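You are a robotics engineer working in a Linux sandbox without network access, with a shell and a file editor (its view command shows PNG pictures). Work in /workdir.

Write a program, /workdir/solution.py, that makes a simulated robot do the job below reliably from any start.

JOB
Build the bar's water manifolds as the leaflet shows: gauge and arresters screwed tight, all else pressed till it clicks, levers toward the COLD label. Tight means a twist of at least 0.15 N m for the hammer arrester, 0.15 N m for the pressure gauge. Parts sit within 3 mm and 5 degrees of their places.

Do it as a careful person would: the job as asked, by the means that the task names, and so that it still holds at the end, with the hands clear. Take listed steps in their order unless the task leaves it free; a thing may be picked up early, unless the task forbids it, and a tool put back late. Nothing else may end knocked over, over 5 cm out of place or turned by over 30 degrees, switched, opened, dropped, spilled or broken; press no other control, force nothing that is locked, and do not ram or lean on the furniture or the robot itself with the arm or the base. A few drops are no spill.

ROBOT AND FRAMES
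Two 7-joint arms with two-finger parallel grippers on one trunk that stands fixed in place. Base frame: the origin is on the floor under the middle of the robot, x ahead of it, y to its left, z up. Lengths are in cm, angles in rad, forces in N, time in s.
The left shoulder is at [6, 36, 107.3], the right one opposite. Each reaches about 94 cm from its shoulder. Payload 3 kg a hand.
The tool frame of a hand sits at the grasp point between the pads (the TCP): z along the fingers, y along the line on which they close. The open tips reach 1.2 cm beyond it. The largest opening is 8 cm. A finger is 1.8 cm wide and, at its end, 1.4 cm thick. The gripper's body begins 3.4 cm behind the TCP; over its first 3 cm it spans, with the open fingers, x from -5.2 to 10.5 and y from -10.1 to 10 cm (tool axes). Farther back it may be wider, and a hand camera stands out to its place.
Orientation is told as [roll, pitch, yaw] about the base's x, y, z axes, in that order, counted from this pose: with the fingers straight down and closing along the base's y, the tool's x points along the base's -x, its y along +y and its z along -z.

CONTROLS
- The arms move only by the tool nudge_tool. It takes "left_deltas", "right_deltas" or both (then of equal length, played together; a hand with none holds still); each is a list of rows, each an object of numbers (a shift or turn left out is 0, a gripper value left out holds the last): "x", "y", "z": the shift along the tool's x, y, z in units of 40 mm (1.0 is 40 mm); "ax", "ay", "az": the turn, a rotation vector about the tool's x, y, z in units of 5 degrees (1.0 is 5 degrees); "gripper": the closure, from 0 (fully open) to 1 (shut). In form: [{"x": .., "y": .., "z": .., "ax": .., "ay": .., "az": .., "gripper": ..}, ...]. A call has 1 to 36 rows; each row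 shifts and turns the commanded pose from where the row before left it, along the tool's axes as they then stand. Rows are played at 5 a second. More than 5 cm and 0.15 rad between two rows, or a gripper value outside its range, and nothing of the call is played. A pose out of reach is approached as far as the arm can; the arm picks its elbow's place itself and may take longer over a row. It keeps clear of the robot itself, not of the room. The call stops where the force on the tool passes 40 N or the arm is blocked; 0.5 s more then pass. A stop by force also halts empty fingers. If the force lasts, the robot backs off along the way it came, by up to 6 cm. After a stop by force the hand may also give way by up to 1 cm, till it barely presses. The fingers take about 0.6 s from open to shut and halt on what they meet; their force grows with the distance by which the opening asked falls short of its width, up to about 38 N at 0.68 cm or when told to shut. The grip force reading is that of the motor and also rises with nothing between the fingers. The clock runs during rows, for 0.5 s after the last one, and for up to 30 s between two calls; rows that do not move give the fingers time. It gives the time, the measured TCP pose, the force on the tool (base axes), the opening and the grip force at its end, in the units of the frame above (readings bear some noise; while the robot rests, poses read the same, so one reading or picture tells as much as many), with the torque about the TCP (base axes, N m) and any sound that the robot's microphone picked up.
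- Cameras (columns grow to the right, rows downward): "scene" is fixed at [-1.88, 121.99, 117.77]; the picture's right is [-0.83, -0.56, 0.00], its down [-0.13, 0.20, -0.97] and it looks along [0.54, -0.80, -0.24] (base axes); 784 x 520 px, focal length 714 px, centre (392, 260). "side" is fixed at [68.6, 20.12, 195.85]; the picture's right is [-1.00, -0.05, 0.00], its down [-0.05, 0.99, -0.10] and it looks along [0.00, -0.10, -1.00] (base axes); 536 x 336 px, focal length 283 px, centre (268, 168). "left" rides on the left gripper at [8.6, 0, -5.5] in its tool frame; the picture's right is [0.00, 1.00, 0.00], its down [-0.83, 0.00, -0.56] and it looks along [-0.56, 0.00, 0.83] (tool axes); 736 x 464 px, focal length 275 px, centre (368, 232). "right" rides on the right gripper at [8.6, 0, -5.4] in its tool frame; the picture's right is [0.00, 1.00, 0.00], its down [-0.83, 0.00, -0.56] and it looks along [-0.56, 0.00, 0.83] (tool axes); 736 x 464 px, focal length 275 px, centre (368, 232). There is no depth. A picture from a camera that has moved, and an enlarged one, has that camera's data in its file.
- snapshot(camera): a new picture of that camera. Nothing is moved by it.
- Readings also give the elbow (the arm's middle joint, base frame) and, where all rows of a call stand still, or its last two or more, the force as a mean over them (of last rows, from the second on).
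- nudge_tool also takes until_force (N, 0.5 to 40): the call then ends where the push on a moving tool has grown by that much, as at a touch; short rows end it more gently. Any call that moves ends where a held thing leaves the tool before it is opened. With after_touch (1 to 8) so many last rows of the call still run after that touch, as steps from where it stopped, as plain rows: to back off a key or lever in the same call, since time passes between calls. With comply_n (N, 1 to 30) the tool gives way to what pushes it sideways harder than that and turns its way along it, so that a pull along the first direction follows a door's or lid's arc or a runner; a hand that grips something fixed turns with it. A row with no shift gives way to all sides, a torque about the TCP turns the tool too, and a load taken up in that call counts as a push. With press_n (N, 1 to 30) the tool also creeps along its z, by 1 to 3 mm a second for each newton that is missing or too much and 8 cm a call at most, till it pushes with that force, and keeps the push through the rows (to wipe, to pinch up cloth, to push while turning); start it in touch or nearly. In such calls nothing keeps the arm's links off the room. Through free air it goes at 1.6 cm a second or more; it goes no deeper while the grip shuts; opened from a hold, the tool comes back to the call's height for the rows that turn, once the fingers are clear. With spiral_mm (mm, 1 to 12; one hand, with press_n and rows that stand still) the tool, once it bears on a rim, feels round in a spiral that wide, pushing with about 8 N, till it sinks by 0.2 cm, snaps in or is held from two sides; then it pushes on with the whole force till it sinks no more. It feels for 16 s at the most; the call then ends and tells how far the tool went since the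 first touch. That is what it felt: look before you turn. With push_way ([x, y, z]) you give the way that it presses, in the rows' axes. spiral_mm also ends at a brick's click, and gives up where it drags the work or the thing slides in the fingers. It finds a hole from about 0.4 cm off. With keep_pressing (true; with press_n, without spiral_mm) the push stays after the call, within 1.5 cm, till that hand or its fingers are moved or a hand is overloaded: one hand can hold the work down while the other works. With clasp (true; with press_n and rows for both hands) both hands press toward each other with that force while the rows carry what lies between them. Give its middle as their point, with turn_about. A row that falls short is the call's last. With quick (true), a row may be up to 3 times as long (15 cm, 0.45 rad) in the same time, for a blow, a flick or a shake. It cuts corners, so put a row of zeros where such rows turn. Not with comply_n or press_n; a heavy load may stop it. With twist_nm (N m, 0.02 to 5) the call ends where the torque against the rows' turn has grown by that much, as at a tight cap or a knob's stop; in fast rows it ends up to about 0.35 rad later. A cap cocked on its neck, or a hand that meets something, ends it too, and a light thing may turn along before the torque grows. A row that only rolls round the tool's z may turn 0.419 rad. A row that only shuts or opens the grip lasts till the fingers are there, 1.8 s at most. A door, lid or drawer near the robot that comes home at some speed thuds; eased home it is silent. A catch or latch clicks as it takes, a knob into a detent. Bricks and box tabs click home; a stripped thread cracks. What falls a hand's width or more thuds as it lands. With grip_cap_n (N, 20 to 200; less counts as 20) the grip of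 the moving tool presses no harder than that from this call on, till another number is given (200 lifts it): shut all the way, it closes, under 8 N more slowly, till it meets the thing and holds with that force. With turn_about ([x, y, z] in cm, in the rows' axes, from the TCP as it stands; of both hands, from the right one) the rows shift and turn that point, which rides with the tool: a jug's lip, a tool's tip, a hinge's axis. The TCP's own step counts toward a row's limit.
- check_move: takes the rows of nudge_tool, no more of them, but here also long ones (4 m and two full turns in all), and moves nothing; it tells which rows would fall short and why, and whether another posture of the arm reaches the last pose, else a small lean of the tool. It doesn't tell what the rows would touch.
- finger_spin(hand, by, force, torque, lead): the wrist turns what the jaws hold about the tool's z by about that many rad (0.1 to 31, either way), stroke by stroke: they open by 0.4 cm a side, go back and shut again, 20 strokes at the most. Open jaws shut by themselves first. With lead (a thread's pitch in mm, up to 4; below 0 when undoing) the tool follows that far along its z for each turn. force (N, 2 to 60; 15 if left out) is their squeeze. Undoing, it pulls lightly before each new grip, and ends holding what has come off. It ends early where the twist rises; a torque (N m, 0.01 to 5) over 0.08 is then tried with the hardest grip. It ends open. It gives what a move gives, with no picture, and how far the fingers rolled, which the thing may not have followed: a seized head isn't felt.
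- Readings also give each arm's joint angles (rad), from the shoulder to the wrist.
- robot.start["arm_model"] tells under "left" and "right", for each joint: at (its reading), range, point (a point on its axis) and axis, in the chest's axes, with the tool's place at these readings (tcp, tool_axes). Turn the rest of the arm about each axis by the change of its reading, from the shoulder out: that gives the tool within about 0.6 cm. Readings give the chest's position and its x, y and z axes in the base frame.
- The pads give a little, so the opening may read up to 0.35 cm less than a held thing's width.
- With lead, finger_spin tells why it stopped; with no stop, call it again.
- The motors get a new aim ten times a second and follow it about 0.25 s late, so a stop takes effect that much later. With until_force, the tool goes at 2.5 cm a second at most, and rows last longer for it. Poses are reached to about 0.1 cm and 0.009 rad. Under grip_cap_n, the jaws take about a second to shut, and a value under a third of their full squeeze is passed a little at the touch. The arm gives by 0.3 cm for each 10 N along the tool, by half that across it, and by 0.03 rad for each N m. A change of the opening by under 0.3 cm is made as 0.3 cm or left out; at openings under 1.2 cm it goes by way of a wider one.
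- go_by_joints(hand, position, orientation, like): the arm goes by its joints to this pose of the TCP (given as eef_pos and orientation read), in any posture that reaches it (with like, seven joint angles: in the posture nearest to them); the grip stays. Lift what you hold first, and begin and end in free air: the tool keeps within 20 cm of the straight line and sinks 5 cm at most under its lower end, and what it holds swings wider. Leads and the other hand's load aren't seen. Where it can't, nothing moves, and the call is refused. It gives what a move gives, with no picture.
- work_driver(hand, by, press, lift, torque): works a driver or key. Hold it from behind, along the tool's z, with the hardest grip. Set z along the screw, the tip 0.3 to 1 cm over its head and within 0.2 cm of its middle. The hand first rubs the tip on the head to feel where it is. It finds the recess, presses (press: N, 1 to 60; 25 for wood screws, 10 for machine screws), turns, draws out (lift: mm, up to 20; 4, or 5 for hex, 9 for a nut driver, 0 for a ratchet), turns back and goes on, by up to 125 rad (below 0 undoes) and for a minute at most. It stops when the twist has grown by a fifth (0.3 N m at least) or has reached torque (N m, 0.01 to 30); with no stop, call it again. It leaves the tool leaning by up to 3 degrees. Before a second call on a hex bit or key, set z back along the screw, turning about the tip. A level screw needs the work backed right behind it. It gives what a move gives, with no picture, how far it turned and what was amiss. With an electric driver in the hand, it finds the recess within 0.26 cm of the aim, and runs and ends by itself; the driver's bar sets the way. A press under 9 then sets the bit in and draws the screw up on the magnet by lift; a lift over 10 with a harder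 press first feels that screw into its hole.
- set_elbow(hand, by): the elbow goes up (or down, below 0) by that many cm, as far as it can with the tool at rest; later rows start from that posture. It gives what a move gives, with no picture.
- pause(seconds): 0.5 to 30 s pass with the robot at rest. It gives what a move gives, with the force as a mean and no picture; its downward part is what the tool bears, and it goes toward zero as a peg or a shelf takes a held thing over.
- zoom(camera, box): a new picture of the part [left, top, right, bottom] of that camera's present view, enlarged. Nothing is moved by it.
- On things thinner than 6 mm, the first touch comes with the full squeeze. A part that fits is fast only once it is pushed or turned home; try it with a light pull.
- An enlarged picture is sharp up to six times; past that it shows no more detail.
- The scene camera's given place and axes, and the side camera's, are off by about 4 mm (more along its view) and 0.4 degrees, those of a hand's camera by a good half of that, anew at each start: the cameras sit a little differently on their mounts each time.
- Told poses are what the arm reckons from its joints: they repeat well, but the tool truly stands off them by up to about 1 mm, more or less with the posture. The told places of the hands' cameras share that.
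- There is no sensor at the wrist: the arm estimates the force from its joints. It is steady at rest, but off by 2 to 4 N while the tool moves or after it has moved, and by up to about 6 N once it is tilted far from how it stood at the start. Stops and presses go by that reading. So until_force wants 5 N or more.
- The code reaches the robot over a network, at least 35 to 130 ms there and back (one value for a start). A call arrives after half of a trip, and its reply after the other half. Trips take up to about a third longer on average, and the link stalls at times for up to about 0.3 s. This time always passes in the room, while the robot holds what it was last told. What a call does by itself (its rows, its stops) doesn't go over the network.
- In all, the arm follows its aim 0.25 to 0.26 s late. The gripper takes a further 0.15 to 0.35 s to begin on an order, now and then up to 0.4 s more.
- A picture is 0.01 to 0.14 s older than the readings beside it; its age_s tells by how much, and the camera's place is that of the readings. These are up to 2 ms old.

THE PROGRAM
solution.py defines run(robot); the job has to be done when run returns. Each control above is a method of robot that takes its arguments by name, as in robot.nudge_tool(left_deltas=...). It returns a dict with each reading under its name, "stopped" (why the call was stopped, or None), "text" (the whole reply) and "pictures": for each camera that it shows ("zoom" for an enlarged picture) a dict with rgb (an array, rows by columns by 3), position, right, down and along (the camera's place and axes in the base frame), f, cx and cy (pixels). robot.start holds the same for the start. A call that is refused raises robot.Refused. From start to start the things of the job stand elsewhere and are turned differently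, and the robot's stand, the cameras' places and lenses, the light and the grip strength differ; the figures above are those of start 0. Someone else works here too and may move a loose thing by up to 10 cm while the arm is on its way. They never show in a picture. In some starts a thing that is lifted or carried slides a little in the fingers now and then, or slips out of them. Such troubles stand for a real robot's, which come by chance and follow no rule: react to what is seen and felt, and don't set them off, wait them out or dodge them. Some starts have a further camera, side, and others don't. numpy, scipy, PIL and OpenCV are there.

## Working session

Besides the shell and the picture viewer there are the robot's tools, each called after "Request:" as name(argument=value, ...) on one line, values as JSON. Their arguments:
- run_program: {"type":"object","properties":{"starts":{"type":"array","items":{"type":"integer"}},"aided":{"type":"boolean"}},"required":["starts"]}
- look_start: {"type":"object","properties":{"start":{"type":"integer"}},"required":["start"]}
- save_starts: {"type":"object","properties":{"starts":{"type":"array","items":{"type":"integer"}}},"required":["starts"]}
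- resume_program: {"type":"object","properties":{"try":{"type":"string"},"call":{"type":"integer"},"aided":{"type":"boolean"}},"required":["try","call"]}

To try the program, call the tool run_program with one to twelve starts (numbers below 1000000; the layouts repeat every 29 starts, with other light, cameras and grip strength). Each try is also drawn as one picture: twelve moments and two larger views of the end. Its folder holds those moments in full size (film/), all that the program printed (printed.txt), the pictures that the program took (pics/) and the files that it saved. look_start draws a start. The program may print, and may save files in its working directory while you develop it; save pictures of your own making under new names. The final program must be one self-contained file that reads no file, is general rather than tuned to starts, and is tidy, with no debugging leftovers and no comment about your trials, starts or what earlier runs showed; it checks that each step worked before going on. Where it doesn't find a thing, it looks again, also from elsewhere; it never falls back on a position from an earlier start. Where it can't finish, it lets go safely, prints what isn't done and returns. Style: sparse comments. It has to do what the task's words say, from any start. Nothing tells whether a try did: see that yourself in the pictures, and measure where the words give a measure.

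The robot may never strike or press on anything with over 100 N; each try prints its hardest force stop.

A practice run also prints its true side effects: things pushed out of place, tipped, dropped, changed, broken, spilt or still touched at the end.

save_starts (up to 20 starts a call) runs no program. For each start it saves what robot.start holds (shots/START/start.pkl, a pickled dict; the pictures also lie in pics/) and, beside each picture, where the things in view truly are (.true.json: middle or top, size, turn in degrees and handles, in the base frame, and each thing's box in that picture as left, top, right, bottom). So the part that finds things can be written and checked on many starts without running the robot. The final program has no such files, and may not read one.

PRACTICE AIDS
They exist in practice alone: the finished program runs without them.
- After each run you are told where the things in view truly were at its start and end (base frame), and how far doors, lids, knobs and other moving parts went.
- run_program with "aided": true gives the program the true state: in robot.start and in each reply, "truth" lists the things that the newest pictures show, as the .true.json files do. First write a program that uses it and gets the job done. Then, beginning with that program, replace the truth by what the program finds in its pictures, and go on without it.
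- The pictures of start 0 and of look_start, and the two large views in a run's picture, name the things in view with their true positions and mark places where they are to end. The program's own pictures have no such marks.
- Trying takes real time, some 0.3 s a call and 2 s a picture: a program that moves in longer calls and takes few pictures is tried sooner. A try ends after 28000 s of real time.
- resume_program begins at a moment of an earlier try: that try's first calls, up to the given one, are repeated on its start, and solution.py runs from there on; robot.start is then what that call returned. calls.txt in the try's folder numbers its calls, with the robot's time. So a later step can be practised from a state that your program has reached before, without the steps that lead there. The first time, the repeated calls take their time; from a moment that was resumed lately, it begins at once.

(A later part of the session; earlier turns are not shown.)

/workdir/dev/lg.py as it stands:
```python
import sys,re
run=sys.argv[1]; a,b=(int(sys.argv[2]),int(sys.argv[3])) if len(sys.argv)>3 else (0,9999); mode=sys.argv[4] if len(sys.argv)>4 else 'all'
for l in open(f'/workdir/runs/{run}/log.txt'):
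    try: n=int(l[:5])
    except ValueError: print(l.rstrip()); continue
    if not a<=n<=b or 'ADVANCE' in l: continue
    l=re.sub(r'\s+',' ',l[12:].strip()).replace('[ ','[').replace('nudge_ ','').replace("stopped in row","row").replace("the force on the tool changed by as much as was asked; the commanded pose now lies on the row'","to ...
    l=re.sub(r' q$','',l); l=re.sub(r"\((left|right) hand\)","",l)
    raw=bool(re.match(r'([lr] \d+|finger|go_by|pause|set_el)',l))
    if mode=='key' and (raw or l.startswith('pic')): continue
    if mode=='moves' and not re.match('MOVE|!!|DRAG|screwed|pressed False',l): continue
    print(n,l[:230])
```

```bash
cd /workdir; python dev/lg.py 025_start9 251 372 all | cut -c1-230 | grep -v "pic " | grep -v "uf: 10\|^2[6-9][0-9] r 1 \|^3[0-2][0-9] r 1 " | head -130; grep -n "the twist\|finger" runs/025_start9/log.txt | cut -c1-300
```

```text
252 r 13 {uf: 6} [59.98, -9.79, 88.41] F [-0.9, -1.9, 1.1] w 2.54 q [0.43 0.41 -0.01 2.04 0.23 0.7 1.46] STOP row 5 : touchs line, as far along as t
252 lower: height 1.55
253 r 1 [59.97, -9.8, 88.91] F [-0.5, -0.3, -0.1] w 2.54
255 r 14 {uf: 6} [60.11, -9.72, 88.43] F [0.2, 0.6, 1.8] w 2.54 q [0.43 0.41 -0.01 2.03 0.23 0.7 1.46] STOP row 4 : touchs line, as far along as t
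255 lower: height 1.58
256 r 1 [60.11, -9.72, 88.88] F [0.0, 0.5, -1.4] w 2.54
258 r 14 {uf: 6} [59.94, -9.68, 88.41] F [2.5, -0.1, 2.0] w 2.54 q [0.44 0.41 -0.01 2.04 0.22 0.7 1.45] STOP row 6 : touchs line, as far along as t
258 lower: height 1.54
259 r 1 [59.92, -9.7, 88.89] F [1.2, -0.1, 0.7] w 2.54
261 r 14 {uf: 6} [60.08, -9.55, 88.43] F [0.3, -0.4, 1.8] w 2.54 q [0.44 0.41 -0.01 2.03 0.22 0.7 1.46] STOP row 6 : touchs line, as far along as t
261 lower: height 1.54
264 r 14 {uf: 6} [60.08, -9.86, 88.39] F [0.9, -1.2, 1.8] w 2.54 q [0.43 0.41 -0. 2.04 0.23 0.69 1.44] STOP row 5 : touchs line, as far along as t
264 lower: height 1.56
267 r 14 {uf: 6} [59.86, -9.5, 88.44] F [0.1, -1.6, 2.8] w 2.54 q [0.44 0.41 -0.01 2.04 0.22 0.7 1.47] STOP row 5 : touchs line, as far along as t
267 lower: height 1.54
270 r 14 {uf: 6} [60.33, -9.61, 88.4] F [0.0, -0.6, 0.8] w 2.54 q [0.44 0.41 -0.01 2.02 0.22 0.7 1.46] STOP row 4 : touchs line, as far along as t
270 lower: height 1.54
273 r 14 {uf: 6} [59.86, -9.88, 88.42] F [0.5, -1.0, 2.2] w 2.54 q [0.43 0.4 -0.01 2.05 0.23 0.68 1.45] STOP row 6 : touchs line, as far along as t
273 lower: height 1.58
276 r 14 {uf: 6} [59.98, -9.37, 88.44] F [-0.3, 0.8, 2.2] w 2.54 q [0.44 0.41 -0.01 2.03 0.22 0.7 1.47] STOP row 4 : touchs line, as far along as t
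276 lower: height 1.53
279 r 14 {uf: 6} [60.26, -9.93, 88.38] F [-0.3, -0.3, 2.4] w 2.54 q [0.43 0.41 -0.01 2.03 0.22 0.7 1.45] STOP row 4 : touchs line, as far along as t
279 lower: height 1.56
282 r 14 {uf: 6} [59.75, -9.64, 88.44] F [0.3, -0.3, 2.6] w 2.54 q [0.44 0.4 -0. 2.05 0.23 0.68 1.45] STOP row 5 : touchs line, as far along as t
282 lower: height 1.56
285 r 14 {uf: 6} [60.27, -9.42, 88.44] F [0.6, -0.8, 2.7] w 2.54 q [0.44 0.41 -0.01 2.02 0.22 0.7 1.47] STOP row 5 : touchs line, as far along as t
285 lower: height 1.55
288 r 14 {uf: 6} [60.04, -10.06, 88.32] F [0.3, 0.1, 1.5] w 2.54 q [0.43 0.4 -0.01 2.04 0.23 0.69 1.44] STOP row 6 : touchs line, as far along as t
288 lower: height 1.50
291 r 14 {uf: 6} [59.77, -9.29, 88.46] F [0.0, -1.4, 2.0] w 2.54 q [0.44 0.4 -0. 2.04 0.23 0.69 1.46] STOP row 4 : touchs line, as far along as t
291 lower: height 1.54
294 r 14 {uf: 6} [60.42, -9.8, 88.39] F [0.8, -0.3, 1.2] w 2.54 q [0.43 0.42 -0.01 2.02 0.23 0.71 1.46] STOP row 4 : touchs line, as far along as t
294 lower: height 1.56
297 r 14 {uf: 6} [59.71, -9.84, 88.41] F [-0.1, -1.2, 2.0] w 2.54 q [0.44 0.4 -0.01 2.05 0.23 0.69 1.45] STOP row 4 : touchs line, as far along as t
297 lower: height 1.55
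298 r 2 [59.68, -9.83, 90.87] F [0.3, 0.7, -1.1] w 2.54
299 r 2 [60.05, -9.69, 89.65] F [0.1, -1.9, 1.5] w 2.54
300 in hand 0.76x104 [-0.03 0.01 0.01] [0.01 -0.03 -0.14] TRUE [7.86 0.72 -2.75] tilt 0/0
300 locate board [1.13] [62.53 2.89 76.69] moved [0.04 0.01 0. ] 0.1 TRUE [-0.03 0.03 0.05] tilt 0/0
302 r 13 {uf: 6} [60.01, -9.68, 88.41] F [0.8, -0.5, 3.3] w 2.54 q [0.44 0.41 -0.01 2.03 0.22 0.7 1.46] STOP row 4 : touchs line, as far along as t
302 lower: height 1.53
305 r 14 {uf: 6} [60.15, -9.74, 88.39] F [0.9, -0.7, 2.7] w 2.54 q [0.44 0.41 -0.01 2.04 0.22 0.69 1.46] STOP row 6 : touchs line, as far along as t
305 lower: height 1.52
308 r 14 {uf: 6} [59.94, -9.67, 88.41] F [0.4, -1.8, 1.3] w 2.54 q [0.44 0.41 -0.01 2.04 0.22 0.69 1.46] STOP row 6 : touchs line, as far along as t
308 lower: height 1.52
311 r 14 {uf: 6} [60.13, -9.45, 88.44] F [1.3, -1.2, 3.0] w 2.54 q [0.44 0.41 -0.01 2.03 0.23 0.7 1.46] STOP row 5 : touchs line, as far along as t
311 lower: height 1.54
314 r 14 {uf: 6} [60.07, -9.86, 88.41] F [-0.5, -1.1, 2.6] w 2.54 q [0.43 0.41 -0.01 2.04 0.23 0.69 1.45] STOP row 4 : touchs line, as far along as t
314 lower: height 1.56
317 r 14 {uf: 6} [59.86, -9.49, 88.45] F [2.0, 0.7, 3.8] w 2.54 q [0.45 0.4 -0.01 2.04 0.22 0.69 1.47] STOP row 4 : touchs line, as far along as t
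317 lower: height 1.53
320 r 14 {uf: 6} [60.33, -9.63, 88.41] F [1.4, -1.0, 0.9] w 2.54 q [0.43 0.41 -0.01 2.02 0.23 0.7 1.46] STOP row 5 : touchs line, as far along as t
320 lower: height 1.54
323 r 14 {uf: 6} [59.91, -9.86, 88.37] F [-1.1, -0.7, 1.5] w 2.54 q [0.43 0.4 -0.01 2.04 0.23 0.69 1.45] STOP row 4 : touchs line, as far along as t
323 lower: height 1.51
326 r 14 {uf: 6} [59.99, -9.35, 88.44] F [1.4, -0.9, 2.6] w 2.54 q [0.45 0.41 -0.01 2.03 0.22 0.7 1.47] STOP row 5 : touchs line, as far along as t
326 lower: height 1.51
329 r 14 {uf: 6} [60.33, -9.88, 88.38] F [-0.2, -0.6, 2.3] w 2.54 q [0.43 0.41 -0.01 2.03 0.23 0.7 1.45] STOP row 5 : touchs line, as far along as t
329 lower: height 1.54
330 r 1 [60.3, -9.86, 88.92] F [-0.4, -0.7, 0.4] w 2.54
332 r 14 {uf: 6} [59.71, -9.57, 88.44] F [0.7, 0.1, 1.5] w 2.54 q [0.44 0.4 -0.01 2.05 0.23 0.69 1.47] STOP row 5 : touchs line, as far along as t
332 lower: height 1.54
333 r 1 [59.7, -9.6, 88.91] F [0.2, -1.5, -0.3] w 2.54
335 r 14 {uf: 6} [60.26, -9.41, 88.41] F [0.7, -1.6, 0.7] w 2.54 q [0.44 0.41 -0.01 2.02 0.23 0.7 1.46] STOP row 6 : touchs line, as far along as t
335 lower: height 1.51
336 r 1 [60.26, -9.41, 88.97] F [0.7, 0.3, 0.0] w 2.54
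338 r 14 {uf: 6} [60.03, -10.0, 87.78] F [0.2, 0.0, 1.9] w 2.54 q [0.43 0.41 -0.01 2.04 0.23 0.68 1.45] STOP row 8 : touchs line, as far along as t
338 lower: height 0.95
338 entered: height 0.90 off [-0. -0.37]
339 finger r 0 {'by': 31, 'force': 25, 'torque': 0.3, 'lead': 1.75} [60.08, -10.02, 87.43] F [1.1, -0.5, 3.6] w 0.0 q HEARD thud, thud, thud {'fingers rolled': 0.0, 'strokes': 0} STOP the grip shut on nothing
339 !! the arrester did not get tight
340 r 12 [55.79, -31.46, 83.5] F [0.4, -0.3, 2.0] w 0.0 q [-0.22 0.31 0.3 2.38 -0.51 0.49 -1.31]
340 !! the arrester slipped out of the right hand
341 r 10 [52.26, -38.26, 91.68] F [2.2, 1.0, -0.4] w 7.96 q [-0.35 0.01 0.3 2.51 -0.01 0.62 -1.09]
343 r 14 [49.52, -28.29, 91.66] F [0.8, -0.1, 0.2] w 7.96 q [-0.24 -0.05 0.42 2.58 0.04 0.6 0.67]
344 locate arrester [] LOST [55.88 -31.94 77.94] moved [0. 0. 0.] 0.0 TRUE [11.92 23.64 6.4 ] tilt 0/0
345 r 12 [36.15, -65.95, 108.21] F [-0.6, -0.1, 2.4] w 7.96 q [-0.54 -0.39 -0.22 2.44 -0.1 1.08 -0.7 ]
346 l 31 [53.77, -30.65, 93.0] F [-0.8, 0.1, 0.3] w 8.0 q [0.59 0.91 0.54 1.3 -0.99 0.7 -2.14]
348 l 23 [52.11, -25.77, 91.76] F [0.8, 0.4, 1.4] w 8.0 q [0.73 0.93 0.33 1.08 -0.29 1.18 0. ]
349 locate arrester [] LOST [55.88 -31.94 77.94] moved [0. 0. 0.] 0.0 TRUE [11.92 23.64 6.4 ] tilt 0/0
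350 l 25 [36.09, 66.03, 107.46] F [0.3, -0.6, 1.1] w 8.0 q [-0.33 -0.41 -0.42 2.45 -0.19 1.07 -0.64]
351 r 11 [62.1, -39.87, 104.03] F [-0.7, 0.4, 1.5] w 7.96 q [-0.21 0.23 0.16 1.81 -0.05 1.37 -0.03]
353 r 8 [54.93, -14.07, 104.08] F [-0.9, -1.9, 1.5] w 7.96
355 r 28 [80.07, -16.04, 103.98] F [1.0, 1.0, 1.4] w 7.96 q [-0.18 0.56 0.55 1.6 -0.71 0.63 -2.42]
357 r 9 [81.7, -46.1, 103.82] F [1.6, 2.5, 0.7] w 7.96 q [-0.71 0.58 0.66 1.66 -0.47 0.52 -3.01]
358 locate arrester [] LOST [55.88 -31.94 77.94] moved [0. 0. 0.] 0.0 TRUE [11.92 23.64 6.4 ] tilt 0/0
359 r 27 [35.76, -66.02, 108.05] F [2.0, 0.0, 2.5] w 7.96 q [-1.33 -0.44 0.5 2.44 0.23 1.1 -0.97]
360 l 11 [61.98, 40.15, 104.09] F [-0.1, 0.3, 1.4] w 8.0 q [-0.02 0.22 -0.06 1.82 -0.01 1.36 -0.07]
362 l 8 [54.84, 13.94, 104.06] F [0.9, 0.0, 0.4] w 8.0
364 l 28 [80.1, 16.03, 104.05] F [-0.8, -1.5, 1.6] w 8.0 q [-0.02 0.52 0.34 1.62 -0.54 0.58 -2.52]
366 l 9 [81.86, 45.88, 104.1] F [-0.5, -1.0, 2.2] w 8.0 q [-0.54 0.53 0.47 1.66 -0.29 0.49 -3.11]
367 locate arrester [] LOST [55.88 -31.94 77.94] moved [0. 0. 0.] 0.0 TRUE [11.92 23.64 6.4 ] tilt 0/0
367 !! the arrester is nowhere to be seen
368 l 27 [36.06, 65.79, 108.05] F [-0.3, -0.5, 0.7] w 8.0 q [-0.99 -0.39 0.2 2.45 0.08 1.08 -0.85]
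369 r 11 [52.27, -38.34, 91.55] F [0.0, -0.9, 1.4] w 7.96 q [-1. 0.02 0.94 2.52 -0.03 0.61 -1.07]
371 r 14 [49.53, -28.27, 91.73] F [0.1, -1.3, 1.2] w 7.96 q [-0.99 -0.12 1.18 2.58 0.21 0.61 0.55]
372 locate arrester [] LOST [55.88 -31.94 77.94] moved [0. 0. 0.] 0.0 TRUE [11.92 23.64 6.4 ] tilt 0/0
257: 180  461.4       finger r 0 {'by': 31, 'force': 25, 'torque': 0.3, 'lead': 1.75} [57.37, 15.16, 83.79] F [0.8, 0.1, 0.9] w 6.93 q   {'fingers rolled': 17.802, 'strokes': 7} 
258: 181  512.5       finger r 0 {'by': 31, 'force': 25, 'torque': 0.3, 'lead': 1.75} [57.37, 15.16, 83.78] F [0.8, 0.5, 2.0] w 6.85 q   {'fingers rolled': 7.418, 'strokes': 5} STOP the twist at the wrist rose to the torque asked for
313: 218  642.9       finger r 0 {'by': 31, 'force': 25, 'torque': 0.3, 'lead': 1.75} [67.88, -8.25, 87.42] F [-0.3, 0.5, 0.1] w 3.93 q   {'fingers rolled': 17.104, 'strokes': 6} 
314: 219  690.4       finger r 0 {'by': 31, 'force': 25, 'torque': 0.3, 'lead': 1.75} [67.78, -8.45, 87.36] F [0.8, -0.2, 0.4] w 4.03 q   {'fingers rolled': 7.802, 'strokes': 5} STOP the twist at the wrist rose to the torque asked for
482: 339  869.3       finger r 0 {'by': 31, 'force': 25, 'torque': 0.3, 'lead': 1.75} [60.08, -10.02, 87.43] F [1.1, -0.5, 3.6] w 0.0 q  HEARD thud, thud, thud {'fingers rolled': 0.0, 'strokes': 0} STOP the grip shut on nothing
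```

```bash
cd /workdir; cat dev/ov.py; python dev/ov.py 025_start9:215 025_start9:242 025_start9:244 025_start9:300; grep -n "pic" runs/025_start9/log.txt | sed -n '30,60p' | tr '\n' ';' | cut -c1-1200
```

```text
exec(open('/workdir/dev/data.py').read())
class H: pass
def jobat(run,n):
    f=max((f for f in glob.glob(f'/workdir/runs/{run}/state_*.pkl') if int(f.split('_')[-1][:-4])<=n),key=lambda f:int(f.split('_')[-1][:-4]))
    return pickle.load(open(f,'rb'))
def record(run,n):
    m=[m for m in pickle.load(open(f'/workdir/runs/{run}/meas.pkl','rb')) if m['n']==n][0]
    st=jobat(run,n); r=Rig.__new__(Rig); r.lost=set()
    r.things=[Thing(k,T) for k,T in m['things']]; r.board=[t for t in r.things if t.kind=='board'][0]
    for k,idx in st['done'].items():
        for i in idx: r.board.add(Thing(k),SEATS[k][i])
    p=loadpic(picfile(run,m['pic'])); v=View(p,m['mount']); v.hiders=[(finger_solids(m['width']),m['pose'])]
    h=H(); h.load=Thing(m['kind']); h.pose=m['pose']; h.held=m['held']
    return r,h,v,p,m
_st=settle
def settle(*a,**k):
    x=_st(*a,**k); VERB and print("%.2f"%x[1],end=" "); return x
VERB=False
if __name__=="__main__":
    VERB=True
    ims=[]
    for a in sys.argv[1:]:
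        run,n=a.split(':'); r,h,v,p,m=record(run,int(n)); r.measure(h,v); D=h.held@inv(m['held']); print(a,D[:3,3],rotvec(D[:3,:3])/DEG)
        sc=4; im=cv2.resize(p['rgb'],None,fx=sc,fy=sc,interpolation=cv2.INTER_CUBIC)
        v.hiders=v.hiders[:1]
        P,nm,tg,sg,_=match(h.load.solids,h.pose@h.held,v,0.15,scene_of(r.things))
        for u,s in zip(tg,sg): cv2.circle(im,tuple(((u+.5)*sc).astype(int).tolist()),2,(0,255,0) if s>.5 else (255,0,255),-1)
        for u in v.project(apply(h.pose@h.held,P))[0]: cv2.circle(im,tuple(((u+.5)*sc).astype(int).tolist()),1,(255,255,255),-1)
        ims.append(im[sc*120:sc*370,sc*310:sc*425])
    Image.fromarray(np.hstack(ims)).save('/tmp/a.png')
025_start9:215 [ 0.05 -0.    0.04] [-0.38 -1.44  0.05]
025_start9:242 [ 0.55  0.01 -0.07] [ 0.11 -8.02  0.2 ]
025_start9:244 [-0.01  0.   -0.  ] [-0.21 -0.   -0.16]
025_start9:300 [-0.03  0.01  0.01] [ 0.01 -0.03 -0.14]
179: 128  297.9     pic 30 left;196: 138  324.8     pic 31 right;203: 144  335.3     pic 32 right;213: 150  346.4     pic 33 right;221: 157  356.9     pic 34 right;226: 159  360.9     pic 35 right;237: 167  371.3     pic 36 right;239: 169  375.6     pic 37 right;243: 171  378.3     pic 38 right;250: 177  389.3     pic 39 right;265: 185  520.5     pic 40 right;272: 191  529.4     pic 41 right;282: 197  538.1     pic 42 right;289: 203  551.1     pic 43 right;299: 209  565.2     pic 44 right;306: 215  574.7     pic 45 right;321: 223  697.2     pic 46 right;328: 229  709.3     pic 47 right;339: 236  724.8     pic 48 right;346: 242  734.7     pic 49 right;350: 244  736.1     pic 50 right;359: 250  746.4     pic 51 right;427: 300  804.5     pic 52 right;488: 342  875.1     pic 53 right;490: 344  878.5     pic 54 right;494: 347  889.2     pic 55 left;496: 349  894.4     pic 56 left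;500: 352  903.9     pic 57 right;502: 354  906.2     pic 58 right;504: 356  912.4     pic 59 right;506: 358  915.0     pic 60 right;
```

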